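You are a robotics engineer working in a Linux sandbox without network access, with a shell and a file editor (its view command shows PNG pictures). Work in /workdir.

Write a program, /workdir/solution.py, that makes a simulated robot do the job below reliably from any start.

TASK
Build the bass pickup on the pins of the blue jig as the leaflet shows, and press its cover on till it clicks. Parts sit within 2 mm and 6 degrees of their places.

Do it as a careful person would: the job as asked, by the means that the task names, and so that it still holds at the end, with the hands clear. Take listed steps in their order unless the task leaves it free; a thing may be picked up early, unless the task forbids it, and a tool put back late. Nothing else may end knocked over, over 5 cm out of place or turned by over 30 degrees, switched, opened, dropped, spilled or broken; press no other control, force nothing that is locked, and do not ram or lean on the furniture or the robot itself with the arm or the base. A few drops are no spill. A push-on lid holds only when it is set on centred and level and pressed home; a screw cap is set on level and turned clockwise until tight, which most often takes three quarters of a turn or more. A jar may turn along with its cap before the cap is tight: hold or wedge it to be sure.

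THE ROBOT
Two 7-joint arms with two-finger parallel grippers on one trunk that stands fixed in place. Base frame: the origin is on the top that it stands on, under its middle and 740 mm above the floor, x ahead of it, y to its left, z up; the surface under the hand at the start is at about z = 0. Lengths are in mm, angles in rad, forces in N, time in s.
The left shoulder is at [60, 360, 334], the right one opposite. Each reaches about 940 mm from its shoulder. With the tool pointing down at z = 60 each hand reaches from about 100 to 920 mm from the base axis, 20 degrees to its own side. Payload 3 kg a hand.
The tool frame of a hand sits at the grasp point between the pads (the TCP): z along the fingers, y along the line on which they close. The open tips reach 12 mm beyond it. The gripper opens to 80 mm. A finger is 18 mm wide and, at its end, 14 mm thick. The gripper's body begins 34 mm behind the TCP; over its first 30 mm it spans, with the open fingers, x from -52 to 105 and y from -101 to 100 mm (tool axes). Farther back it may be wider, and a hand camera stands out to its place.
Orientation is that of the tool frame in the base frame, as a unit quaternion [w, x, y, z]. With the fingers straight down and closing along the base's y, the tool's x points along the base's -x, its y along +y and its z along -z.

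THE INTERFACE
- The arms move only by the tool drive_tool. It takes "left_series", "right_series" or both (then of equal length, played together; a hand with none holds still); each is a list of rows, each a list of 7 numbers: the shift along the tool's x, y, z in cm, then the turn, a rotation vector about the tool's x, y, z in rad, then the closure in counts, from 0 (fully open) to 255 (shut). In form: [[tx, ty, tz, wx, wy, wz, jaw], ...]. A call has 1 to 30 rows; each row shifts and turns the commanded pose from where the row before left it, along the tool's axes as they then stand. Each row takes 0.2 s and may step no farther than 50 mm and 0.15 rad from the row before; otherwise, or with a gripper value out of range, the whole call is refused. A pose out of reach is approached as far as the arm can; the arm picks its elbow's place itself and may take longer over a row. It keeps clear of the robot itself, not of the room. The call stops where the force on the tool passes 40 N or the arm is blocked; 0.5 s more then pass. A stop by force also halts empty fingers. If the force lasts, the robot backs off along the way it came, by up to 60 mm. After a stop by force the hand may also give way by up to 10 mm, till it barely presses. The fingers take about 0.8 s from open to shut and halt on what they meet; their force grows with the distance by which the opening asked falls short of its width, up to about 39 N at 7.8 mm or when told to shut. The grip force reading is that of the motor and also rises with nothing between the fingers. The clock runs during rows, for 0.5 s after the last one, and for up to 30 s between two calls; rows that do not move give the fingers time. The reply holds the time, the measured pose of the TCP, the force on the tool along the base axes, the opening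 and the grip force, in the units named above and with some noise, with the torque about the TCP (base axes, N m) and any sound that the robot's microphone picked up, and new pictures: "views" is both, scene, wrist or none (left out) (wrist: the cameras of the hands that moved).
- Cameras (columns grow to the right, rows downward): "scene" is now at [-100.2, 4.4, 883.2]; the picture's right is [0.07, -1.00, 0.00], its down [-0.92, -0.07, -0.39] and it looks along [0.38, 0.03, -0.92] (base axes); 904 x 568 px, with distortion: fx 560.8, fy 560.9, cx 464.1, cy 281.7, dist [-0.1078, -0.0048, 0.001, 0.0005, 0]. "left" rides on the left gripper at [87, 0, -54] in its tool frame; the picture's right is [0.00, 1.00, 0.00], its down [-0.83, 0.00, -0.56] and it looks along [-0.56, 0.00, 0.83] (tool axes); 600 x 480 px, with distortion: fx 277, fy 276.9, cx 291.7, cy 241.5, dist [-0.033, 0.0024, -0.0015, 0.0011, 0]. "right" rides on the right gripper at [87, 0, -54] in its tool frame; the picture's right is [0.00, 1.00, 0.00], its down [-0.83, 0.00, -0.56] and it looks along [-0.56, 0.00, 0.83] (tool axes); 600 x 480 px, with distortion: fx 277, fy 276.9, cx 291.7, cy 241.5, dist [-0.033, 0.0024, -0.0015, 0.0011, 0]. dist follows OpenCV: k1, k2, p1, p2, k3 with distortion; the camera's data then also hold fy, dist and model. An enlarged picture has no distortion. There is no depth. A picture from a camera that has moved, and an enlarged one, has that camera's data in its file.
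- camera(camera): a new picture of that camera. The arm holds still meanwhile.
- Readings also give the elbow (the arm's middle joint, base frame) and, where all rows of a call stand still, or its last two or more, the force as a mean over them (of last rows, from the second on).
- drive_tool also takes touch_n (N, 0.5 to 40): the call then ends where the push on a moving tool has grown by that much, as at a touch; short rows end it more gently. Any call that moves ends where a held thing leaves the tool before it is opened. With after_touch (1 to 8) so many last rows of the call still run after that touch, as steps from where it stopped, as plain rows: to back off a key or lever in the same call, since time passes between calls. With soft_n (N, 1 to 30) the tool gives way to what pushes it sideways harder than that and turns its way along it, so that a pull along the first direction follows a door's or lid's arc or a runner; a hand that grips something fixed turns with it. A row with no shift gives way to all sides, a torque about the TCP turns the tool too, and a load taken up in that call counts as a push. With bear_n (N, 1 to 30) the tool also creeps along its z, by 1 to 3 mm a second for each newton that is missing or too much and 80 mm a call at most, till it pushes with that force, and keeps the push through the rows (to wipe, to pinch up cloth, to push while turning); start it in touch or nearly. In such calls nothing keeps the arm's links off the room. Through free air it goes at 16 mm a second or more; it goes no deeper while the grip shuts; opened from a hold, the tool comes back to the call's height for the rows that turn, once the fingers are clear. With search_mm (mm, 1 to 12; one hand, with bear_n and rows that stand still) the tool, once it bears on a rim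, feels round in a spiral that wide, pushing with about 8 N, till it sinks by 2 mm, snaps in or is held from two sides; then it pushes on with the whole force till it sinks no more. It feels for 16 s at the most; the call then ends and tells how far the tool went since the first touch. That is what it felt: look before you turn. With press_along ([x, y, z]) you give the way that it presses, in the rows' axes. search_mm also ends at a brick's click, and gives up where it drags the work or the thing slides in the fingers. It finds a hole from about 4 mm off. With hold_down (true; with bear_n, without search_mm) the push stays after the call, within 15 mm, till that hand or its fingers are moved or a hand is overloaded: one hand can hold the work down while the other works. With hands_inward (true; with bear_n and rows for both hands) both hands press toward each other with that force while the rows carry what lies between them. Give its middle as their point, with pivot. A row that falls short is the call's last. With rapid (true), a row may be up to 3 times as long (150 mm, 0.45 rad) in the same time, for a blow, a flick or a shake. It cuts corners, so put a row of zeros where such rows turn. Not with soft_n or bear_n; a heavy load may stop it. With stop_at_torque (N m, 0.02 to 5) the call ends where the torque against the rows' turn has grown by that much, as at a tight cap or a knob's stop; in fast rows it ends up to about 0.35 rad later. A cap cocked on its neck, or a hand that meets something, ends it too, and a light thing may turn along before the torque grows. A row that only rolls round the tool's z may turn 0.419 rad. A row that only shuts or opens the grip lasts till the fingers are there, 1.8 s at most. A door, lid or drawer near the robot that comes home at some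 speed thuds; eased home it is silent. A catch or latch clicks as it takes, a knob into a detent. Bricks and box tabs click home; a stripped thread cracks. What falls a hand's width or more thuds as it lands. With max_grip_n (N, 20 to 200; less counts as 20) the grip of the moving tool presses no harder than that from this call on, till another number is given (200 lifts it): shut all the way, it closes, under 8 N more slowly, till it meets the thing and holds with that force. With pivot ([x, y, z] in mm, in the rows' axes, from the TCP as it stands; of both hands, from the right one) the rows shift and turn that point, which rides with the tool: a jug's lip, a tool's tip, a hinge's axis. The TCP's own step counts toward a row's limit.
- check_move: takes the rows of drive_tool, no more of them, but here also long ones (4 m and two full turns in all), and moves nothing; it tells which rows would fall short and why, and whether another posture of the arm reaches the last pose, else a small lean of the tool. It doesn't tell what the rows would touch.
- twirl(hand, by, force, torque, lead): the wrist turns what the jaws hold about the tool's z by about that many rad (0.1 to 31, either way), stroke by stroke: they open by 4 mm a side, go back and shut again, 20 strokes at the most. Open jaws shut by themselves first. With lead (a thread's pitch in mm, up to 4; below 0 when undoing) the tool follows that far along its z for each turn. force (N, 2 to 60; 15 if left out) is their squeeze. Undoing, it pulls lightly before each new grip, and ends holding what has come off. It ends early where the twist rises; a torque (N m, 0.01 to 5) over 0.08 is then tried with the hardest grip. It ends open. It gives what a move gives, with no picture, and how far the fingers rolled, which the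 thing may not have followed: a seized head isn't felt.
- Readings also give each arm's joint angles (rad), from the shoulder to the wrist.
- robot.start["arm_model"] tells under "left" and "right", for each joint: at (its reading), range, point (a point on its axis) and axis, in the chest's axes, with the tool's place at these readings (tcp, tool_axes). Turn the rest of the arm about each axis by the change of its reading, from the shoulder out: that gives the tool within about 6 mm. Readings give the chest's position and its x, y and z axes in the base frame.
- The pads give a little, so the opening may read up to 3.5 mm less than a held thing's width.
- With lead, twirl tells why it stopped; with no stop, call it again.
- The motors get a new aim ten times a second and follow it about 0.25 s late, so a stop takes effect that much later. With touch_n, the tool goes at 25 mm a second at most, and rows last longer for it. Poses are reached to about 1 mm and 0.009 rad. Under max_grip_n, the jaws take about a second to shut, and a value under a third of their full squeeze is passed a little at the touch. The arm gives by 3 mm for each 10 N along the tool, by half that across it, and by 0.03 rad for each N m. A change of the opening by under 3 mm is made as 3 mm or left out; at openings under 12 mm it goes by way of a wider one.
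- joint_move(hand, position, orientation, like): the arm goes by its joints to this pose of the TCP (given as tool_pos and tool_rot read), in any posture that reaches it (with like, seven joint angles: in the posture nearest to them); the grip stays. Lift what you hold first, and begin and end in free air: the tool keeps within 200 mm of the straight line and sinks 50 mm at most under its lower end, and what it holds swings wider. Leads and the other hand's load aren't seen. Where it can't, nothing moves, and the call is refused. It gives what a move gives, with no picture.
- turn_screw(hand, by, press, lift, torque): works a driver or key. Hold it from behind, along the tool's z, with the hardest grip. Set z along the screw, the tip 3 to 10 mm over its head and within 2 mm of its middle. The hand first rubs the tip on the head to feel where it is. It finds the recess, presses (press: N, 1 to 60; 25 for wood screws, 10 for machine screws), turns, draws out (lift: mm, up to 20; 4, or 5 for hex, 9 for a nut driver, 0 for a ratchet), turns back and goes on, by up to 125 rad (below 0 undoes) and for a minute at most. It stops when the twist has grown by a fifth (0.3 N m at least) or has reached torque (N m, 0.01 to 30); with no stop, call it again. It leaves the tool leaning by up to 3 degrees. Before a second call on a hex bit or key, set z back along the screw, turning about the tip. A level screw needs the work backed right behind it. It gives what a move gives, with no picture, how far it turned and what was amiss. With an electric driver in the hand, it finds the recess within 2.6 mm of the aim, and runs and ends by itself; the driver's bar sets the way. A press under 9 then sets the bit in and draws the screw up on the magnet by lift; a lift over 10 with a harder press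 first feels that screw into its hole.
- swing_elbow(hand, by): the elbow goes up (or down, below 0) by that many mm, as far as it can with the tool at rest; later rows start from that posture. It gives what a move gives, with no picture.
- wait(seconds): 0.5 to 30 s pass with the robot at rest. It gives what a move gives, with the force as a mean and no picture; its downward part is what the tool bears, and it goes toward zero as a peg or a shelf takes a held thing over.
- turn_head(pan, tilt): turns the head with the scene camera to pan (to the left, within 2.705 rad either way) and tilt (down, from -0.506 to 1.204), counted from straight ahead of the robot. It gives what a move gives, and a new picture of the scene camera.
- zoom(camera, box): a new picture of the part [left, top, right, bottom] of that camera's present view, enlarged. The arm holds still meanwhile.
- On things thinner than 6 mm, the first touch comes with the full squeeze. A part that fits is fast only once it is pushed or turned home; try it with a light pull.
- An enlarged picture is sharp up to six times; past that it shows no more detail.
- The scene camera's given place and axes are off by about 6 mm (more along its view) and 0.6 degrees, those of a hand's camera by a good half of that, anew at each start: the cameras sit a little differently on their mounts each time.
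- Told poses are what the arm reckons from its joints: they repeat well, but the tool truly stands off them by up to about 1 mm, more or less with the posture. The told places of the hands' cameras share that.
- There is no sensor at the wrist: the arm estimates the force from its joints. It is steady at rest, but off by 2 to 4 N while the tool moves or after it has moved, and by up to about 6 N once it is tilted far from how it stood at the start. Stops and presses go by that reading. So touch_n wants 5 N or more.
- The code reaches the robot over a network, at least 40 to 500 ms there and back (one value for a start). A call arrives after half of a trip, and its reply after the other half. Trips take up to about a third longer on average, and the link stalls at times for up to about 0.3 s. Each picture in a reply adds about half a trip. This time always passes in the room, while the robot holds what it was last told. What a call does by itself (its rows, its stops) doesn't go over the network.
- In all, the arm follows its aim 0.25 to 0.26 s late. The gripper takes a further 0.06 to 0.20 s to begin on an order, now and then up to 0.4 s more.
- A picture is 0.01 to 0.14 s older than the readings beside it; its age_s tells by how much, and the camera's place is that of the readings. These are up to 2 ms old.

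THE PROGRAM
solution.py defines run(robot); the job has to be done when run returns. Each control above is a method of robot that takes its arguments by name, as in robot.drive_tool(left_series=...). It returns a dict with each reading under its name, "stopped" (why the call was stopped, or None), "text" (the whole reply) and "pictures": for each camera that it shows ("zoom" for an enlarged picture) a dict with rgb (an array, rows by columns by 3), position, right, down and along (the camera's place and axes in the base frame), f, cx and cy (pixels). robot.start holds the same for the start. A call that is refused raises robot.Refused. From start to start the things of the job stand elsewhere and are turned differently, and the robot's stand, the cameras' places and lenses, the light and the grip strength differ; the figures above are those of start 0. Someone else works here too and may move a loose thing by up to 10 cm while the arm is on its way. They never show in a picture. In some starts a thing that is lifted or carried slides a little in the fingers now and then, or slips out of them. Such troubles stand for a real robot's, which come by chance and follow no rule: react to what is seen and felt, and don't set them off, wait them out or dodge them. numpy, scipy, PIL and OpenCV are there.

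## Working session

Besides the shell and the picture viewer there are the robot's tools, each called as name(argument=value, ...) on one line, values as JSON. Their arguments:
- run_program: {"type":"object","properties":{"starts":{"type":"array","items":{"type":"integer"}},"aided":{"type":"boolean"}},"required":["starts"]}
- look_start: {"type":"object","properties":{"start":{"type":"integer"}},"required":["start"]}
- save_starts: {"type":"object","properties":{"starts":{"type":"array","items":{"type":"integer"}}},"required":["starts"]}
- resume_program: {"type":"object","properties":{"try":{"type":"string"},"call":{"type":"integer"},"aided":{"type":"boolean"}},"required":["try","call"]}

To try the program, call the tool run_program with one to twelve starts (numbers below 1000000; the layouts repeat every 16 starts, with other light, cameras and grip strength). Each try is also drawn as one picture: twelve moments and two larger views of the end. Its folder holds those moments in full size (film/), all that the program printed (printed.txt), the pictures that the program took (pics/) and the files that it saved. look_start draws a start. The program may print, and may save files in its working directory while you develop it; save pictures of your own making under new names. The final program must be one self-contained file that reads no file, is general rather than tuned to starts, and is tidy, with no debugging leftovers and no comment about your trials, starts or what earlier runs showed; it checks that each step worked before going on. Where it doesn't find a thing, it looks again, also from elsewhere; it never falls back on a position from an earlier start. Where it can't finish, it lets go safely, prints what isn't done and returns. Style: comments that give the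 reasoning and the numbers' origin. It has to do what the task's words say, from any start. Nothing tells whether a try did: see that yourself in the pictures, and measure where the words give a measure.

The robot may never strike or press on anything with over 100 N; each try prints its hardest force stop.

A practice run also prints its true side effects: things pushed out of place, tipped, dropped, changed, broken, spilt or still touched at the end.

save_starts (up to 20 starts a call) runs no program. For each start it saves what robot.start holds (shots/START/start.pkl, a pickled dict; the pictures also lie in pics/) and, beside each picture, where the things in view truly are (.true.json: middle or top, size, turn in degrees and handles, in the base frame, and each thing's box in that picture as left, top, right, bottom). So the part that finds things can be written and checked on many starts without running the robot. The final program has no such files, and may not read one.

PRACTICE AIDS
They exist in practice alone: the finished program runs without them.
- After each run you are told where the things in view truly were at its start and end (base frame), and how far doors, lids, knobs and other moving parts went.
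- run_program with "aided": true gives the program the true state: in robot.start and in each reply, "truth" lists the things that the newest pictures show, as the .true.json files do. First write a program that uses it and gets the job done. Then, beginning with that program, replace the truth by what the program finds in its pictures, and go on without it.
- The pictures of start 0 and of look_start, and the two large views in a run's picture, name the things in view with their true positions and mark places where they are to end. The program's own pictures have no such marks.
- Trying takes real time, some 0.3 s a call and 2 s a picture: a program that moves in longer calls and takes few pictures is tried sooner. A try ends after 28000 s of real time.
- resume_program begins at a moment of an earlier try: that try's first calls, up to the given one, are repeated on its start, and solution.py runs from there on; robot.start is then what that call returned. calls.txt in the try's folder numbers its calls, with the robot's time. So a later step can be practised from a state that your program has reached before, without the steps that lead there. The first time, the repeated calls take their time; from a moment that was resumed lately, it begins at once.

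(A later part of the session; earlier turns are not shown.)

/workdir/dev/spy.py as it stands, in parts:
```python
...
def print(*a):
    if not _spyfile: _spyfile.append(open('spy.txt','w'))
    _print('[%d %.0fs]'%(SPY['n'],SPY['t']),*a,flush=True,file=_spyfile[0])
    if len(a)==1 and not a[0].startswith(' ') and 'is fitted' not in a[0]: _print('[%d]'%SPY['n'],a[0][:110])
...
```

run_program(starts=[208,209,210,211,212,213,214,215,216,217,218,219])

```text
start 208: the program ran to its end; ended at 723 s after 488 calls; force stops 0; side effects: none; picture: runs/054_start208/film.png
truly, at the start (base frame, mm): brass baseplate middle [264.0, 72.0, 7.0], turned 60.0 degrees; ceramic bar magnet middle [493.0, -178.0, 4.0], turned -86.0 degrees; maple spacer middle [318.0, -162.0, 4.0], turned -101.0 degrees; wound coil middle [197.0, -49.0, 7.0], turned 169.0 degrees; maple spacer middle [438.0, -168.0, 4.0], turned -89.0 degrees; wound coil middle [317.0, 223.0, 7.0], turned -108.0 degrees; steel pole piece middle [236.0, -90.0, 12.0], turned 108.0 degrees; steel pole piece middle [416.0, -55.0, 12.0], turned 31.0 degrees; steel pole piece middle [78.0, -246.0, 12.0], turned -119.0 degrees; steel pole piece middle [432.0, -101.0, 12.0], turned -77.0 degrees; steel pole piece middle [103.0, -172.0, 12.0], turned 13.0 degrees; steel pole piece middle [354.0, -158.0, 12.0], turned -111.0 degrees; steel pole piece middle [294.0, -34.0, 12.0], turned 142.0 degrees; steel pole piece middle [427.0, -274.0, 12.0], turned -46.0 degrees; cream pickup cover middle [430.0, 185.0, 12.0], turned -66.0 degrees; bass pickup leaflet middle [623.0, -24.0, 133.0], turned -88.0 degrees
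truly, at the end (base frame, mm): brass baseplate middle [340.0, -7.0, 27.0], turned 90.0 degrees; ceramic bar magnet middle [339.0, -7.0, 26.0], turned -90.0 degrees; wound coil middle [352.0, -8.0, 37.0], turned 91.0 degrees; wound coil middle [327.0, -7.0, 37.0], turned -90.0 degrees; steel pole piece middle [352.0, 21.0, 37.0], turned 133.0 degrees; steel pole piece middle [353.0, -17.0, 37.0], turned -40.0 degrees; steel pole piece middle [327.0, 21.0, 37.0], turned -62.0 degrees; steel pole piece middle [352.0, 2.0, 37.0], turned -143.0 degrees; steel pole piece middle [328.0, -17.0, 37.0], turned 16.0 degrees; steel pole piece middle [328.0, -36.0, 37.0], turned -43.0 degrees; steel pole piece middle [353.0, -36.0, 37.0], turned 50.0 degrees; steel pole piece middle [327.0, 2.0, 37.0], turned -66.0 degrees; cream pickup cover middle [340.0, -7.0, 34.0], turned -90.0 degrees; ukulele neck leaflet middle [627.0, 448.0, 133.0], turned -90.0 degrees
the baseplate is fitted
the spacer is fitted
the spacer is fitted
the magnet is fitted
the coil is fitted
the coil is fitted
the pole is fitted
the pole is fitted
the pole is fitted
the pole is fitted
the pole is fitted
the pole is fitted
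the pole is fitted
fitting the pole: the robot finds no way there
the pole is fitted
the cover is fitted
the pickup is built and its cover has clicked

start 209: the program ran to its end; ended at 720 s after 422 calls; force stops 0; side effects: none; picture: runs/054_start209/film.png
truly, at the start (base frame, mm): brass baseplate middle [223.0, 66.0, 7.0], turned -1.0 degrees; ceramic bar magnet middle [445.0, 38.0, 4.0], turned -166.0 degrees; maple spacer middle [510.0, -105.0, 4.0], turned -88.0 degrees; wound coil middle [143.0, -90.0, 7.0], turned 159.0 degrees; maple spacer middle [397.0, -213.0, 4.0], turned -80.0 degrees; wound coil middle [328.0, 192.0, 7.0], turned -107.0 degrees; steel pole piece middle [297.0, -336.0, 12.0], turned -115.0 degrees; steel pole piece middle [342.0, -160.0, 12.0], turned -123.0 degrees; steel pole piece middle [500.0, -282.0, 12.0], turned 53.0 degrees; steel pole piece middle [214.0, -51.0, 12.0], turned 23.0 degrees; steel pole piece middle [407.0, -65.0, 12.0], turned -150.0 degrees; steel pole piece middle [227.0, -302.0, 12.0], turned -37.0 degrees; cream pickup cover middle [462.0, 162.0, 12.0], turned -84.0 degrees; bass pickup leaflet middle [633.0, -38.0, 133.0], turned -89.0 degrees; pole block middle [252.0, -192.0, 7.0], turned -90.0 degrees; ukulele neck leaflet middle [627.0, 448.0, 133.0], turned -90.0 degrees
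truly, at the end (base frame, mm): brass baseplate middle [340.0, -8.0, 27.0], turned -90.0 degrees; ceramic bar magnet middle [340.0, -8.0, 26.0], turned -90.0 degrees; maple spacer middle [360.0, -8.0, 26.0], turned -90.0 degrees; wound coil middle [328.0, -8.0, 37.0], turned -90.0 degrees; wound coil middle [352.0, -8.0, 37.0], turned 90.0 degrees; steel pole piece middle [328.0, -36.0, 37.0], turned 77.0 degrees; steel pole piece middle [328.0, 20.0, 37.0], turned -47.0 degrees; steel pole piece middle [352.0, 20.0, 37.0], turned -167.0 degrees; steel pole piece middle [328.0, 1.0, 37.0], turned 121.0 degrees; steel pole piece middle [352.0, -18.0, 37.0], turned -20.0 degrees; steel pole piece middle [352.0, 1.0, 37.0], turned -117.0 degrees; steel pole piece middle [352.0, -37.0, 37.0], turned 138.0 degrees; steel pole piece middle [328.0, -17.0, 37.0], turned 10.0 degrees; cream pickup cover middle [340.0, -8.0, 34.0], turned -90.0 degrees; ukulele neck leaflet middle [627.0, 448.0, 133.0], turned -90.0 degrees
the baseplate is fitted
the spacer is fitted
the spacer is fitted
the magnet is fitted
the coil is fitted
the coil is fitted
the pole is fitted
the pole is fitted
the pole is fitted
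the pole is fitted
the pole is fitted
the pole is fitted
the pole is fitted
the pole is fitted
the cover is fitted
the pickup is built and its cover has clicked

start 210: the program ran to its end; ended at 707 s after 436 calls; force stops 0; side effects: none; picture: runs/054_start210/film.png
truly, at the start (base frame, mm): brass baseplate middle [147.0, -77.0, 7.0], turned 10.0 degrees; ceramic bar magnet middle [360.0, 67.0, 4.0], turned 49.0 degrees; maple spacer middle [285.0, -265.0, 4.0], turned -107.0 degrees; wound coil middle [240.0, 155.0, 7.0], turned 82.0 degrees; maple spacer middle [346.0, -268.0, 4.0], turned -92.0 degrees; wound coil middle [357.0, -149.0, 7.0], turned -11.0 degrees; steel pole piece middle [221.0, 53.0, 12.0], turned 110.0 degrees; steel pole piece middle [353.0, -69.0, 12.0], turned 177.0 degrees; steel pole piece middle [109.0, -176.0, 12.0], turned -151.0 degrees; steel pole piece middle [219.0, -144.0, 12.0], turned -16.0 degrees; steel pole piece middle [420.0, -31.0, 12.0], turned -65.0 degrees; steel pole piece middle [384.0, -27.0, 12.0], turned 145.0 degrees; steel pole piece middle [400.0, -305.0, 12.0], turned -56.0 degrees; cream pickup cover middle [158.0, 166.0, 12.0], turned -110.0 degrees; bass pickup leaflet middle [547.0, -80.0, 133.0], turned -90.0 degrees; ukulele neck leaflet middle [577.0, 398.0, 133.0], turned -90.0 degrees
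truly, at the end (base frame, mm): brass baseplate middle [290.0, -57.0, 27.0], turned 90.0 degrees; ceramic bar magnet middle [290.0, -58.0, 26.0], turned -90.0 degrees; wound coil middle [278.0, -58.0, 37.0], turned 90.0 degrees; wound coil middle [302.0, -57.0, 37.0], turned -90.0 degrees; steel pole piece middle [278.0, -86.0, 37.0], turned 178.0 degrees; steel pole piece middle [301.0, -86.0, 37.0], turned 110.0 degrees; steel pole piece middle [277.0, -48.0, 37.0], turned -105.0 degrees; steel pole piece middle [302.0, -29.0, 37.0], turned -83.0 degrees; steel pole piece middle [278.0, -67.0, 37.0], turned 170.0 degrees; steel pole piece middle [302.0, -48.0, 37.0], turned -156.0 degrees; steel pole piece middle [302.0, -67.0, 37.0], turned 50.0 degrees; steel pole piece middle [278.0, -29.0, 37.0], turned -123.0 degrees; cream pickup cover middle [290.0, -57.0, 34.0], turned -90.0 degrees; ukulele neck leaflet middle [577.0, 398.0, 133.0], turned -90.0 degrees
the baseplate is fitted
the spacer is fitted
the spacer is fitted
the magnet is fitted
the coil is fitted
the coil is fitted
the pole is fitted
the pole is fitted
the pole is fitted
the pole is fitted
the pole is fitted
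the pole is fitted
the pole is fitted
the pole is fitted
the cover is fitted
the pickup is built and its cover has clicked

start 211: the program ran to its end; ended at 703 s after 460 calls; force stops 0; side effects: none; picture: runs/054_start211/film.png
truly, at the start (base frame, mm): brass baseplate middle [170.0, 111.0, 7.0], turned -179.0 degrees; ceramic bar magnet middle [395.0, -127.0, 4.0], turned -154.0 degrees; maple spacer middle [282.0, -224.0, 4.0], turned -125.0 degrees; wound coil middle [286.0, 117.0, 7.0], turned -94.0 degrees; maple spacer middle [379.0, -278.0, 4.0], turned -100.0 degrees; wound coil middle [345.0, 11.0, 7.0], turned -81.0 degrees; steel pole piece middle [126.0, -32.0, 12.0], turned -95.0 degrees; steel pole piece middle [330.0, -293.0, 12.0], turned -167.0 degrees; steel pole piece middle [449.0, -270.0, 12.0], turned -132.0 degrees; steel pole piece middle [373.0, -219.0, 5.0], turned -101.0 degrees; steel pole piece middle [236.0, -96.0, 12.0], turned 93.0 degrees; steel pole piece middle [388.0, -25.0, 12.0], turned 135.0 degrees; steel pole piece middle [212.0, 29.0, 12.0], turned -126.0 degrees; steel pole piece middle [209.0, -61.0, 12.0], turned -123.0 degrees; cream pickup cover middle [395.0, 169.0, 12.0], turned 98.0 degrees; bass pickup leaflet middle [580.0, -83.0, 133.0], turned -89.0 degrees
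truly, at the end (base frame, mm): brass baseplate middle [290.0, -58.0, 27.0], turned 90.0 degrees; ceramic bar magnet middle [290.0, -58.0, 26.0], turned 90.0 degrees; wound coil middle [278.0, -58.0, 37.0], turned -91.0 degrees; wound coil middle [302.0, -58.0, 37.0], turned -90.0 degrees; steel pole piece middle [278.0, -87.0, 37.0], turned -14.0 degrees; steel pole piece middle [278.0, -48.0, 37.0], turned 147.0 degrees; steel pole piece middle [279.0, -29.0, 37.0], turned -41.0 degrees; steel pole piece middle [278.0, -68.0, 37.0], turned -109.0 degrees; steel pole piece middle [302.0, -87.0, 37.0], turned 3.0 degrees; steel pole piece middle [302.0, -68.0, 37.0], turned 45.0 degrees; steel pole piece middle [302.0, -30.0, 37.0], turned -149.0 degrees; steel pole piece middle [302.0, -49.0, 37.0], turned 147.0 degrees; cream pickup cover middle [290.0, -58.0, 34.0], turned 90.0 degrees; ukulele neck leaflet middle [577.0, 398.0, 133.0], turned -90.0 degrees
the baseplate is fitted
the spacer is fitted
the spacer is fitted
the magnet is fitted
the coil is fitted
the coil is fitted
the pole is fitted
the pole is fitted
the pole is fitted
the pole is fitted
the pole is fitted
the pole is fitted
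the pole is fitted
the pole is fitted
the cover is fitted
the pickup is built and its cover has clicked

start 212: the program ran to its end; ended at 700 s after 469 calls; force stops 0; side effects: none; picture: runs/054_start212/film.png
truly, at the start (base frame, mm): brass baseplate middle [268.0, 78.0, 7.0], turned 151.0 degrees; ceramic bar magnet middle [490.0, -251.0, 4.0], turned -88.0 degrees; maple spacer middle [372.0, -252.0, 4.0], turned -61.0 degrees; wound coil middle [461.0, 147.0, 7.0], turned -80.0 degrees; maple spacer middle [430.0, -277.0, 4.0], turned -109.0 degrees; wound coil middle [425.0, -76.0, 7.0], turned 4.0 degrees; steel pole piece middle [127.0, -199.0, 12.0], turned 144.0 degrees; steel pole piece middle [312.0, -275.0, 12.0], turned 159.0 degrees; steel pole piece middle [403.0, -162.0, 12.0], turned -95.0 degrees; steel pole piece middle [64.0, -166.0, 12.0], turned -71.0 degrees; steel pole piece middle [319.0, -305.0, 12.0], turned 46.0 degrees; steel pole piece middle [189.0, -113.0, 12.0], turned 110.0 degrees; steel pole piece middle [409.0, -15.0, 12.0], turned 102.0 degrees; steel pole piece middle [429.0, -197.0, 12.0], turned -124.0 degrees; cream pickup cover middle [257.0, -136.0, 12.0], turned -108.0 degrees; bass pickup leaflet middle [633.0, -153.0, 133.0], turned -89.0 degrees
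truly, at the end (base frame, mm): brass baseplate middle [340.0, -108.0, 27.0], turned -90.0 degrees; wound coil middle [328.0, -108.0, 37.0], turned -90.0 degrees; wound coil middle [353.0, -108.0, 37.0], turned -90.0 degrees; steel pole piece middle [328.0, -99.0, 37.0], turned -170.0 degrees; steel pole piece middle [329.0, -136.0, 37.0], turned -110.0 degrees; steel pole piece middle [353.0, -137.0, 37.0], turned -163.0 degrees; steel pole piece middle [328.0, -80.0, 37.0], turned -50.0 degrees; steel pole piece middle [328.0, -117.0, 37.0], turned 1.0 degrees; steel pole piece middle [353.0, -80.0, 37.0], turned -165.0 degrees; steel pole piece middle [353.0, -118.0, 37.0], turned 13.0 degrees; steel pole piece middle [353.0, -99.0, 37.0], turned 169.0 degrees; cream pickup cover middle [340.0, -108.0, 34.0], turned -90.0 degrees; ukulele neck leaflet middle [627.0, 348.0, 133.0], turned -90.0 degrees; bass pickup leaflet middle [633.0, -153.0, 133.0], turned -89.0 degrees
the baseplate is fitted
the spacer is fitted
fitting the spacer: the fingers met something on their way down
the spacer is fitted
the magnet is fitted
the coil is fitted
the coil is fitted
the pole is fitted
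the pole is fitted
the pole is fitted
the pole is fitted
the pole is fitted
the pole is fitted
the pole is fitted
the pole is fitted
the cover is fitted
the pickup is built and its cover has clicked

start 213: the program ran to its end; ended at 584 s after 417 calls; force stops 0; side effects: none; picture: runs/054_start213/film.png
truly, at the start (base frame, mm): brass baseplate middle [287.0, 203.0, 7.0], turned -80.0 degrees; ceramic bar magnet middle [385.0, -306.0, 4.0], turned -134.0 degrees; maple spacer middle [415.0, -144.0, 4.0], turned -88.0 degrees; wound coil middle [395.0, 207.0, 7.0], turned 134.0 degrees; maple spacer middle [457.0, -216.0, 4.0], turned -70.0 degrees; wound coil middle [143.0, -42.0, 7.0], turned 177.0 degrees; steel pole piece middle [258.0, -79.0, 12.0], turned -39.0 degrees; steel pole piece middle [205.0, -325.0, 12.0], turned 107.0 degrees; steel pole piece middle [260.0, -23.0, 12.0], turned -117.0 degrees; steel pole piece middle [155.0, -127.0, 12.0], turned -67.0 degrees; steel pole piece middle [217.0, -7.0, 12.0], turned -31.0 degrees; steel pole piece middle [474.0, -57.0, 12.0], turned 134.0 degrees; steel pole piece middle [359.0, -167.0, 12.0], turned 2.0 degrees; steel pole piece middle [479.0, -85.0, 12.0], turned -35.0 degrees; cream pickup cover middle [442.0, 62.0, 12.0], turned 154.0 degrees; bass pickup leaflet middle [625.0, -1.0, 133.0], turned -92.0 degrees
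truly, at the end (base frame, mm): brass baseplate middle [340.0, -7.0, 27.0], turned -90.0 degrees; wound coil middle [328.0, -8.0, 37.0], turned 91.0 degrees; wound coil middle [353.0, -8.0, 37.0], turned -90.0 degrees; steel pole piece middle [353.0, -18.0, 37.0], turned -106.0 degrees; steel pole piece middle [328.0, 21.0, 37.0], turned 138.0 degrees; steel pole piece middle [353.0, -36.0, 37.0], turned 170.0 degrees; steel pole piece middle [329.0, 1.0, 37.0], turned 46.0 degrees; steel pole piece middle [353.0, 20.0, 37.0], turned -101.0 degrees; steel pole piece middle [353.0, 1.0, 37.0], turned 71.0 degrees; steel pole piece middle [329.0, -37.0, 37.0], turned 71.0 degrees; steel pole piece middle [329.0, -18.0, 37.0], turned -102.0 degrees; cream pickup cover middle [340.0, -7.0, 34.0], turned -90.0 degrees; ukulele neck leaflet middle [627.0, 448.0, 133.0], turned -90.0 degrees
the baseplate is fitted
the spacer is fitted
the spacer is fitted
the magnet is fitted
the coil is fitted
the coil is fitted
the pole is fitted
the pole is fitted
the pole is fitted
the pole is fitted
the pole is fitted
the pole is fitted
the pole is fitted
the pole is fitted
the cover is fitted
the pickup is built and its cover has clicked

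start 214: the program ran to its end; ended at 1237 s after 688 calls; force stops 0; side effects: none; picture: runs/054_start214/film.png
truly, at the start (base frame, mm): brass baseplate middle [384.0, -269.0, 7.0], turned 97.0 degrees; ceramic bar magnet middle [159.0, -475.0, 4.0], turned 180.0 degrees; maple spacer middle [338.0, -562.0, 4.0], turned -81.0 degrees; wound coil middle [246.0, -198.0, 7.0], turned 74.0 degrees; maple spacer middle [405.0, -602.0, 4.0], turned -120.0 degrees; wound coil middle [460.0, -435.0, 7.0], turned -6.0 degrees; steel pole piece middle [217.0, -733.0, 12.0], turned 131.0 degrees; steel pole piece middle [462.0, -392.0, 12.0], turned -20.0 degrees; steel pole piece middle [216.0, -697.0, 12.0], turned 124.0 degrees; steel pole piece middle [149.0, -413.0, 12.0], turned -144.0 degrees; steel pole piece middle [539.0, -664.0, 12.0], turned 141.0 degrees; steel pole piece middle [282.0, -398.0, 12.0], turned -158.0 degrees; steel pole piece middle [239.0, -434.0, 12.0], turned -170.0 degrees; cream pickup cover middle [476.0, -203.0, 12.0], turned -91.0 degrees; ukulele neck leaflet middle [627.0, 48.0, 133.0], turned -90.0 degrees; bass pickup leaflet middle [625.0, -403.0, 133.0], turned -88.0 degrees
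truly, at the end (base frame, mm): brass baseplate middle [340.0, -408.0, 27.0], turned 90.0 degrees; wound coil middle [327.0, -408.0, 37.0], turned 91.0 degrees; wound coil middle [351.0, -407.0, 37.0], turned -88.0 degrees; steel pole piece middle [328.0, -399.0, 37.0], turned 134.0 degrees; steel pole piece middle [353.0, -436.0, 37.0], turned -87.0 degrees; steel pole piece middle [351.0, -398.0, 37.0], turned -67.0 degrees; steel pole piece middle [328.0, -436.0, 37.0], turned -39.0 degrees; steel pole piece middle [351.0, -378.0, 37.0], turned -160.0 degrees; steel pole piece middle [328.0, -418.0, 37.0], turned 104.0 degrees; steel pole piece middle [328.0, -380.0, 37.0], turned 76.0 degrees; steel pole piece middle [352.0, -417.0, 37.0], turned 141.0 degrees; cream pickup cover middle [340.0, -408.0, 34.0], turned -89.0 degrees; bass pickup leaflet middle [625.0, -403.0, 133.0], turned -88.0 degrees; polish spray middle [575.0, 428.0, 51.0], turned -90.0 degrees; wax tin middle [490.0, 343.0, 20.0], turned -90.0 degrees; lemon oil middle [575.0, 338.0, 38.0], turned -90.0 degrees
the baseplate is fitted
the spacer is fitted
the spacer is fitted
the magnet is fitted
the coil is fitted
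the coil is fitted
the pole is fitted
the pole is fitted
the pole is fitted
the pole is fitted
fitting the pole: the pole slipped out of the fingers
the pole is fitted
the pole is fitted
the pole is fitted
the pole is fitted
the cover is fitted
the pickup is built and its cover has clicked

start 215: the program ran to its end; ended at 613 s after 453 calls; force stops 0; side effects: none; picture: runs/054_start215/film.png
truly, at the start (base frame, mm): brass baseplate middle [226.0, 120.0, 7.0], turned -137.0 degrees; ceramic bar magnet middle [481.0, -237.0, 4.0], turned 98.0 degrees; maple spacer middle [382.0, -170.0, 4.0], turned -61.0 degrees; wound coil middle [175.0, -67.0, 7.0], turned -133.0 degrees; maple spacer middle [488.0, -123.0, 4.0], turned -100.0 degrees; wound coil middle [430.0, 19.0, 7.0], turned 92.0 degrees; steel pole piece middle [315.0, 118.0, 12.0], turned -143.0 degrees; steel pole piece middle [138.0, -141.0, 12.0], turned -144.0 degrees; steel pole piece middle [332.0, -158.0, 12.0], turned -34.0 degrees; steel pole piece middle [254.0, -78.0, 12.0], turned 150.0 degrees; steel pole piece middle [403.0, -71.0, 12.0], turned 140.0 degrees; steel pole piece middle [176.0, -143.0, 12.0], turned 9.0 degrees; steel pole piece middle [265.0, -20.0, 12.0], turned 163.0 degrees; steel pole piece middle [229.0, -314.0, 12.0], turned -13.0 degrees; cream pickup cover middle [372.0, 223.0, 12.0], turned 51.0 degrees; ukulele neck leaflet middle [627.0, 448.0, 133.0], turned -90.0 degrees
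truly, at the end (base frame, mm): brass baseplate middle [340.0, -7.0, 27.0], turned -90.0 degrees; wound coil middle [328.0, -8.0, 37.0], turned -90.0 degrees; maple spacer middle [319.0, -8.0, 26.0], turned -90.0 degrees; wound coil middle [352.0, -8.0, 37.0], turned 90.0 degrees; steel pole piece middle [352.0, 21.0, 37.0], turned -140.0 degrees; steel pole piece middle [328.0, 2.0, 37.0], turned -10.0 degrees; steel pole piece middle [328.0, -36.0, 37.0], turned -12.0 degrees; steel pole piece middle [352.0, 1.0, 37.0], turned 80.0 degrees; steel pole piece middle [352.0, -37.0, 37.0], turned -153.0 degrees; steel pole piece middle [328.0, -17.0, 37.0], turned 103.0 degrees; steel pole piece middle [352.0, -17.0, 37.0], turned 100.0 degrees; steel pole piece middle [328.0, 21.0, 37.0], turned 33.0 degrees; cream pickup cover middle [340.0, -8.0, 34.0], turned 90.0 degrees; ukulele neck leaflet middle [627.0, 448.0, 133.0], turned -90.0 degrees
the baseplate is fitted
the spacer is fitted
the spacer is fitted
the magnet is fitted
fitting the coil: the fingers closed to 0.0 mm, which is not the coil
the coil is fitted
the coil is fitted
the pole is fitted
the pole is fitted
the pole is fitted
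the pole is fitted
the pole is fitted
the pole is fitted
the pole is fitted
the pole is fitted
the cover is fitted
the pickup is built and its cover has clicked

start 216: the program ran to its end; ended at 773 s after 475 calls; force stops 0; side effects: none; picture: runs/054_start216/film.png
truly, at the start (base frame, mm): brass baseplate middle [218.0, 100.0, 7.0], turned -136.0 degrees; ceramic bar magnet middle [98.0, -159.0, 4.0], turned 92.0 degrees; maple spacer middle [458.0, -159.0, 4.0], turned -73.0 degrees; wound coil middle [329.0, 85.0, 7.0], turned -81.0 degrees; maple spacer middle [459.0, -272.0, 4.0], turned -76.0 degrees; wound coil middle [398.0, 33.0, 7.0], turned -98.0 degrees; steel pole piece middle [123.0, -105.0, 5.0], turned 115.0 degrees; steel pole piece middle [343.0, -232.0, 12.0], turned 35.0 degrees; steel pole piece middle [408.0, -173.0, 12.0], turned 4.0 degrees; steel pole piece middle [339.0, -346.0, 12.0], turned -91.0 degrees; cream pickup cover middle [474.0, 37.0, 12.0], turned -96.0 degrees; bass pickup leaflet middle [627.0, -107.0, 133.0], turned -90.0 degrees; ukulele neck leaflet middle [627.0, 348.0, 133.0], turned -90.0 degrees; pole block middle [252.0, -293.0, 7.0], turned -90.0 degrees
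truly, at the end (base frame, mm): brass baseplate middle [339.0, -108.0, 27.0], turned 90.0 degrees; maple spacer middle [360.0, -107.0, 26.0], turned -90.0 degrees; wound coil middle [327.0, -108.0, 37.0], turned -89.0 degrees; wound coil middle [351.0, -108.0, 37.0], turned -89.0 degrees; steel pole piece middle [351.0, -118.0, 37.0], turned -165.0 degrees; steel pole piece middle [327.0, -99.0, 37.0], turned 45.0 degrees; steel pole piece middle [351.0, -79.0, 37.0], turned -29.0 degrees; steel pole piece middle [328.0, -137.0, 37.0], turned 140.0 degrees; steel pole piece middle [351.0, -98.0, 37.0], turned -63.0 degrees; steel pole piece middle [326.0, -80.0, 37.0], turned -15.0 degrees; steel pole piece middle [351.0, -137.0, 37.0], turned 17.0 degrees; steel pole piece middle [327.0, -118.0, 37.0], turned 136.0 degrees; cream pickup cover middle [339.0, -108.0, 34.0], turned -90.0 degrees; ukulele neck leaflet middle [627.0, 348.0, 133.0], turned -90.0 degrees
fitting the baseplate: the baseplate is not where it was seen
the baseplate is fitted
the spacer is fitted
the spacer is fitted
the magnet is fitted
the coil is fitted
the coil is fitted
the pole is fitted
the pole is fitted
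the pole is fitted
the pole is fitted
the pole is fitted
the pole is fitted
the pole is fitted
the pole is fitted
the cover is fitted
the pickup is built and its cover has clicked

start 217: the program ran to its end; ended at 829 s after 475 calls; force stops 0; side effects: none; picture: runs/054_start217/film.png
truly, at the start (base frame, mm): brass baseplate middle [208.0, 207.0, 7.0], turned -9.0 degrees; ceramic bar magnet middle [307.0, -307.0, 4.0], turned -164.0 degrees; maple spacer middle [494.0, -172.0, 4.0], turned -73.0 degrees; wound coil middle [461.0, 79.0, 7.0], turned -15.0 degrees; maple spacer middle [419.0, -166.0, 4.0], turned -75.0 degrees; wound coil middle [230.0, -50.0, 7.0], turned -172.0 degrees; steel pole piece middle [218.0, -3.0, 12.0], turned 173.0 degrees; steel pole piece middle [202.0, -320.0, 12.0], turned 141.0 degrees; steel pole piece middle [392.0, -42.0, 12.0], turned 71.0 degrees; steel pole piece middle [412.0, 27.0, 12.0], turned -105.0 degrees; steel pole piece middle [357.0, -126.0, 12.0], turned -20.0 degrees; steel pole piece middle [389.0, 22.0, 12.0], turned 128.0 degrees; steel pole piece middle [44.0, -142.0, 12.0], turned -11.0 degrees; steel pole piece middle [365.0, -262.0, 12.0], turned -23.0 degrees; cream pickup cover middle [384.0, 216.0, 12.0], turned 139.0 degrees; bass pickup leaflet middle [633.0, -50.0, 133.0], turned -92.0 degrees
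truly, at the end (base frame, mm): brass baseplate middle [340.0, -7.0, 27.0], turned -90.0 degrees; wound coil middle [327.0, -7.0, 37.0], turned 90.0 degrees; wound coil middle [352.0, -8.0, 37.0], turned 90.0 degrees; steel pole piece middle [328.0, -36.0, 37.0], turned -102.0 degrees; steel pole piece middle [328.0, 21.0, 37.0], turned -75.0 degrees; steel pole piece middle [352.0, -16.0, 37.0], turned -18.0 degrees; steel pole piece middle [352.0, 3.0, 37.0], turned 165.0 degrees; steel pole piece middle [352.0, 21.0, 37.0], turned -87.0 degrees; steel pole piece middle [352.0, -36.0, 37.0], turned 41.0 degrees; steel pole piece middle [328.0, 2.0, 37.0], turned -154.0 degrees; steel pole piece middle [327.0, -17.0, 37.0], turned -70.0 degrees; cream pickup cover middle [340.0, -7.0, 34.0], turned 90.0 degrees; ukulele neck leaflet middle [627.0, 448.0, 133.0], turned -90.0 degrees
the baseplate is fitted
the spacer is fitted
the spacer is fitted
the magnet is fitted
the coil is fitted
the coil is fitted
the pole is fitted
the pole is fitted
the pole is fitted
the pole is fitted
the pole is fitted
the pole is fitted
the pole is fitted
the pole is fitted
the cover is fitted
the pickup is built and its cover has clicked

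start 218: the program ran to its end; ended at 835 s after 563 calls; force stops 0; side effects: none; picture: runs/054_start218/film.png
truly, at the start (base frame, mm): brass baseplate middle [209.0, 121.0, 7.0], turned 69.0 degrees; ceramic bar magnet middle [245.0, -390.0, 4.0], turned -74.0 degrees; maple spacer middle [481.0, -177.0, 4.0], turned -71.0 degrees; wound coil middle [342.0, 181.0, 7.0], turned -83.0 degrees; maple spacer middle [409.0, -223.0, 4.0], turned -83.0 degrees; wound coil middle [443.0, 115.0, 7.0], turned 5.0 degrees; steel pole piece middle [273.0, 6.0, 12.0], turned 135.0 degrees; steel pole piece middle [187.0, -40.0, 12.0], turned -98.0 degrees; steel pole piece middle [470.0, -348.0, 12.0], turned -169.0 degrees; steel pole piece middle [311.0, -264.0, 12.0], turned -111.0 degrees; steel pole piece middle [262.0, -89.0, 12.0], turned 7.0 degrees; steel pole piece middle [115.0, -50.0, 12.0], turned -118.0 degrees; steel pole piece middle [149.0, -258.0, 12.0], turned 121.0 degrees; steel pole piece middle [310.0, -208.0, 12.0], turned 178.0 degrees; cream pickup cover middle [435.0, -74.0, 12.0], turned -6.0 degrees; bass pickup leaflet middle [633.0, -6.0, 133.0], turned -92.0 degrees
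truly, at the end (base frame, mm): brass baseplate middle [340.0, -8.0, 27.0], turned 90.0 degrees; wound coil middle [328.0, -9.0, 37.0], turned -90.0 degrees; wound coil middle [352.0, -7.0, 37.0], turned 90.0 degrees; steel pole piece middle [351.0, -35.0, 37.0], turned -136.0 degrees; steel pole piece middle [352.0, 2.0, 37.0], turned -121.0 degrees; steel pole piece middle [328.0, 20.0, 37.0], turned -80.0 degrees; steel pole piece middle [328.0, -18.0, 37.0], turned -157.0 degrees; steel pole piece middle [352.0, -17.0, 37.0], turned 7.0 degrees; steel pole piece middle [328.0, -37.0, 37.0], turned -28.0 degrees; steel pole piece middle [328.0, 1.0, 37.0], turned -161.0 degrees; steel pole piece middle [352.0, 21.0, 37.0], turned 110.0 degrees; cream pickup cover middle [340.0, -8.0, 34.0], turned 90.0 degrees; ukulele neck leaflet middle [627.0, 448.0, 133.0], turned -90.0 degrees
the baseplate is fitted
the spacer is fitted
the spacer is fitted
the magnet is fitted
the coil is fitted
fitting the coil: the coil slipped out of the fingers
the coil is fitted
the pole is fitted
the pole is fitted
the pole is fitted
the pole is fitted
the pole is fitted
the pole is fitted
the pole is fitted
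fitting the pole: the pole slipped out of the fingers
the pole is fitted
the cover is fitted
the pickup is built and its cover has clicked

start 219: the program ran to its end; ended at 604 s after 428 calls; force stops 0; side effects: none; picture: runs/054_start219/film.png
truly, at the start (base frame, mm): brass baseplate middle [178.0, 94.0, 7.0], turned -20.0 degrees; ceramic bar magnet middle [71.0, -124.0, 4.0], turned -174.0 degrees; maple spacer middle [351.0, -139.0, 4.0], turned -90.0 degrees; wound coil middle [287.0, 255.0, 7.0], turned -110.0 degrees; maple spacer middle [325.0, -130.0, 4.0], turned -90.0 degrees; wound coil middle [358.0, 238.0, 7.0], turned -88.0 degrees; steel pole piece middle [264.0, -207.0, 12.0], turned 80.0 degrees; steel pole piece middle [227.0, -51.0, 12.0], turned -91.0 degrees; steel pole piece middle [298.0, -154.0, 12.0], turned 160.0 degrees; steel pole piece middle [324.0, -34.0, 12.0], turned 116.0 degrees; steel pole piece middle [374.0, 125.0, 12.0], turned 48.0 degrees; steel pole piece middle [391.0, -202.0, 12.0], turned -19.0 degrees; steel pole piece middle [170.0, -12.0, 12.0], turned -86.0 degrees; steel pole piece middle [192.0, 20.0, 12.0], turned 162.0 degrees; cream pickup cover middle [403.0, -12.0, 12.0], turned 94.0 degrees; ukulele neck leaflet middle [577.0, 498.0, 133.0], turned -90.0 degrees
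truly, at the end (base frame, mm): brass baseplate middle [290.0, 43.0, 27.0], turned -90.0 degrees; wound coil middle [278.0, 43.0, 37.0], turned 90.0 degrees; wound coil middle [303.0, 42.0, 37.0], turned -90.0 degrees; steel pole piece middle [278.0, 52.0, 37.0], turned 147.0 degrees; steel pole piece middle [303.0, 71.0, 37.0], turned -1.0 degrees; steel pole piece middle [278.0, 33.0, 37.0], turned -135.0 degrees; steel pole piece middle [303.0, 14.0, 37.0], turned 115.0 degrees; steel pole piece middle [303.0, 33.0, 37.0], turned 116.0 degrees; steel pole piece middle [278.0, 72.0, 37.0], turned 20.0 degrees; steel pole piece middle [278.0, 14.0, 37.0], turned 27.0 degrees; steel pole piece middle [303.0, 52.0, 37.0], turned -109.0 degrees; cream pickup cover middle [290.0, 43.0, 34.0], turned 90.0 degrees; ukulele neck leaflet middle [577.0, 498.0, 133.0], turned -90.0 degrees
the baseplate is fitted
the spacer is fitted
the spacer is fitted
the magnet is fitted
the coil is fitted
the coil is fitted
the pole is fitted
the pole is fitted
the pole is fitted
the pole is fitted
the pole is fitted
the pole is fitted
the pole is fitted
the pole is fitted
the cover is fitted
the pickup is built and its cover has clicked
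```

```bash
cd /workdir; ls runs/054_start214 runs/054_start214/film; cat runs/054_start214/printed.txt | head -40 | cut -c1-200 | tail -8; python3 -c "
import cv2; print(cv2.imread('runs/054_start214/film.png').shape)"
```

```text
runs/054_start214:
calls.txt
film
film.png
pics
printed.txt
solution.py

runs/054_start214/film:
00_0s.png
01_37s.png
02_90s.png
03_128s.png
04_205s.png
05_285s.png
06_438s.png
07_604s.png
08_747s.png
09_880s.png
10_1086s.png
11_1237s.png
the pole is fitted
fitting the pole: the pole slipped out of the fingers
the pole is fitted
the pole is fitted
the pole is fitted
the pole is fitted
the cover is fitted
the pickup is built and its cover has clicked
(1000, 1280, 3)
```

View /workdir/runs/054_start214/film.png

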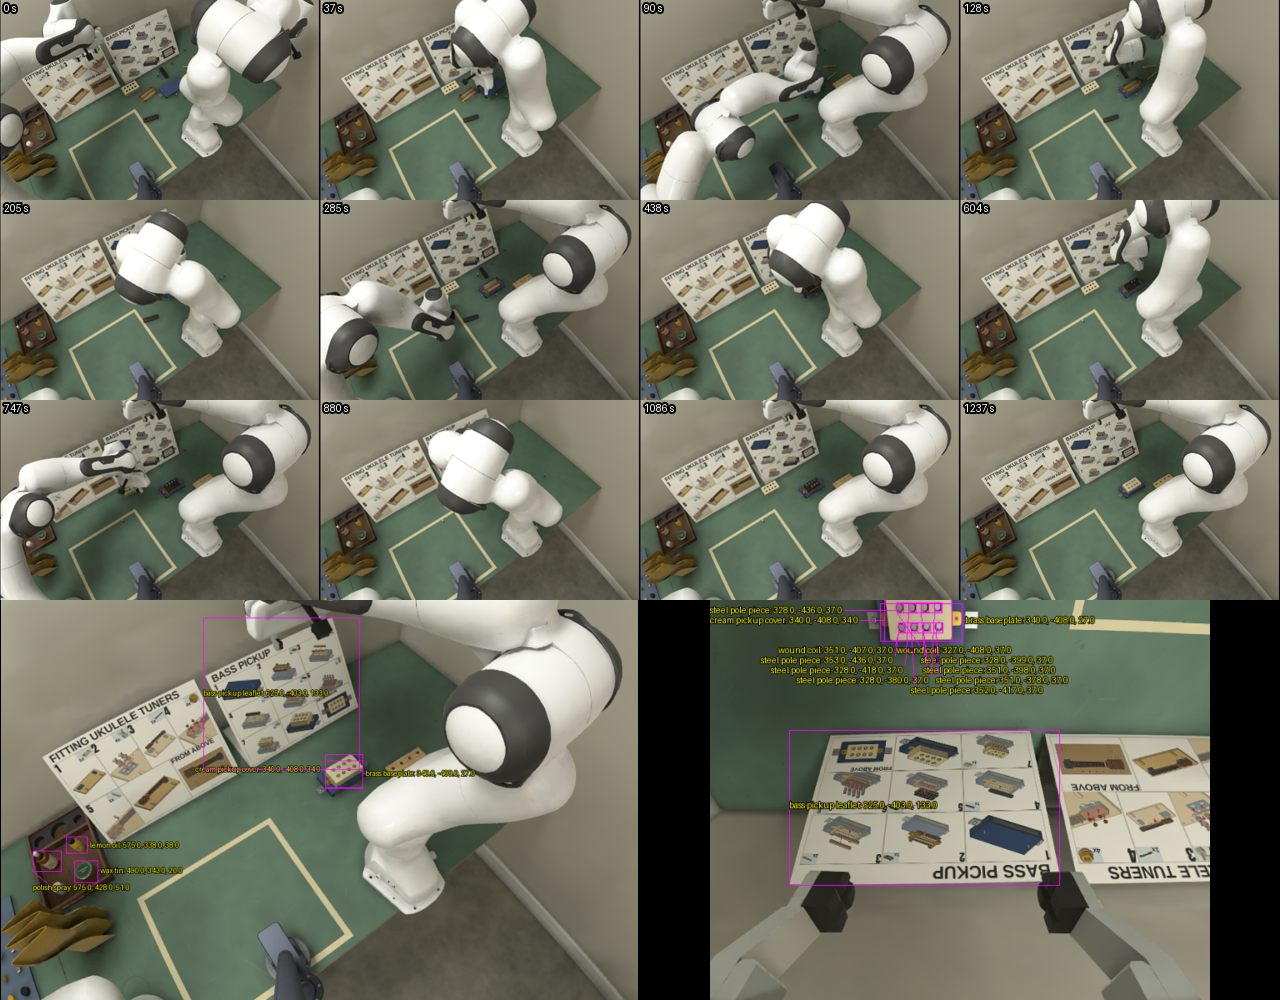

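```bash
cd /workdir; f=$(ls shots/16/pics/*scene*.true.json | head -1); python3 -c "
import json;d=json.load(open('$f'));d=d if isinstance(d,list) else d.get('things',d)
for x in d[:3]+[x for x in d if 'jig' in x['name']]: print(x)"; grep -h "SEAT" runs/052_start1{06,09,10,11,12,14}/spy.txt | grep True | sed -E 's/.*SEAT //; s/[][]//g' | awk '{k=$1; n[k]++; x=($3<0?-$3:$3); y=($4<0?-$4:$4); w=($8<0?-$8:$8); sx[k]+=x; sy[k]+=y; if(x>mx[k])mx[k]=x; if(y>my[k])my[k]=y; if(w>mw[k])mw[k]=w} END{for(k in n) printf "%s n=%d mean %.2f %.2f max %.2f %.2f yaw %.2f\n",k,n[k],sx[k]/n[k],sy[k]/n[k],mx[k],my[k],mw[k]}'
```

```text
spacer n=12 mean 0.31 0.12 max 0.59 0.34 yaw 0.05
pole n=48 mean 0.12 0.09 max 0.28 0.20 yaw 0.00
magnet n=6 mean 0.21 0.17 max 0.44 0.39 yaw 0.11
cover n=6 mean 0.08 0.23 max 0.18 0.36 yaw 0.70
coil n=12 mean 0.37 0.25 max 0.62 0.40 yaw 0.60
baseplate n=6 mean 0.43 0.20 max 0.54 0.41 yaw 0.27ls: cannot access 'shots/16/pics/*scene*.true.json': No such file or directory
Traceback (most recent call last):
  File "<string>", line 2, in <module>
    import json;d=json.load(open(''));d=d if isinstance(d,list) else d.get('things',d)
                            ~~~~^^^^
FileNotFoundError: [Errno 2] No such file or directory: ''
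```

```bash
cd /workdir; f=$(find shots -name '*scene*.true.json' | head -1); echo $f; python3 -c "
import json;d=json.load(open('$f'));d=d if isinstance(d,list) else d.get('things',d)
for x in d[:2]+[x for x in d if 'jig' in x['name']]: print(x)
print([x['name'] for x in d])"; find runs/052_start106 -name '*.true.json' | head -3; ls runs/054_start216/pics | tail -4; tail -12 runs/054_start216/calls.txt
```

```text
shots/3/pics/000_scene.true.json
{'name': 'brass baseplate', 'centre': [170.0, 111.0, 7.0], 'size': [129.0, 57.0, 14.0], 'yaw': -179.0, 'tilt': 0, 'foot_top_z': [0.0, 15.0], 'box': [379, 310, 418, 383]}
{'name': 'ceramic bar magnet', 'centre': [395.0, -127.0, 4.0], 'size': [88.0, 13.0, 8.0], 'yaw': -154.0, 'tilt': 0, 'foot_top_z': [0.0, 8.0], 'box': [525, 212, 553, 255]}
['brass baseplate', 'ceramic bar magnet', 'maple spacer', 'wound coil', 'maple spacer', 'wound coil', 'steel pole piece', 'steel pole piece', 'steel pole piece', 'steel pole piece', 'steel pole piece', 'steel pole piece', 'steel pole piece', 'steel pole piece', 'cream pickup cover', 'ukulele neck leaflet']
521_zoom.json
521_zoom.png
522_zoom.json
522_zoom.png
464 758.3 s joint_move
465 759.5 s wait
466 759.8 s zoom
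467 760.3 s zoom
468 763.9 s joint_move
469 765.2 s wait
470 765.5 s zoom
471 765.9 s zoom
472 767.9 s drive_tool
473 770.0 s joint_move
474 771.8 s joint_move
475 773.0 s wait
```

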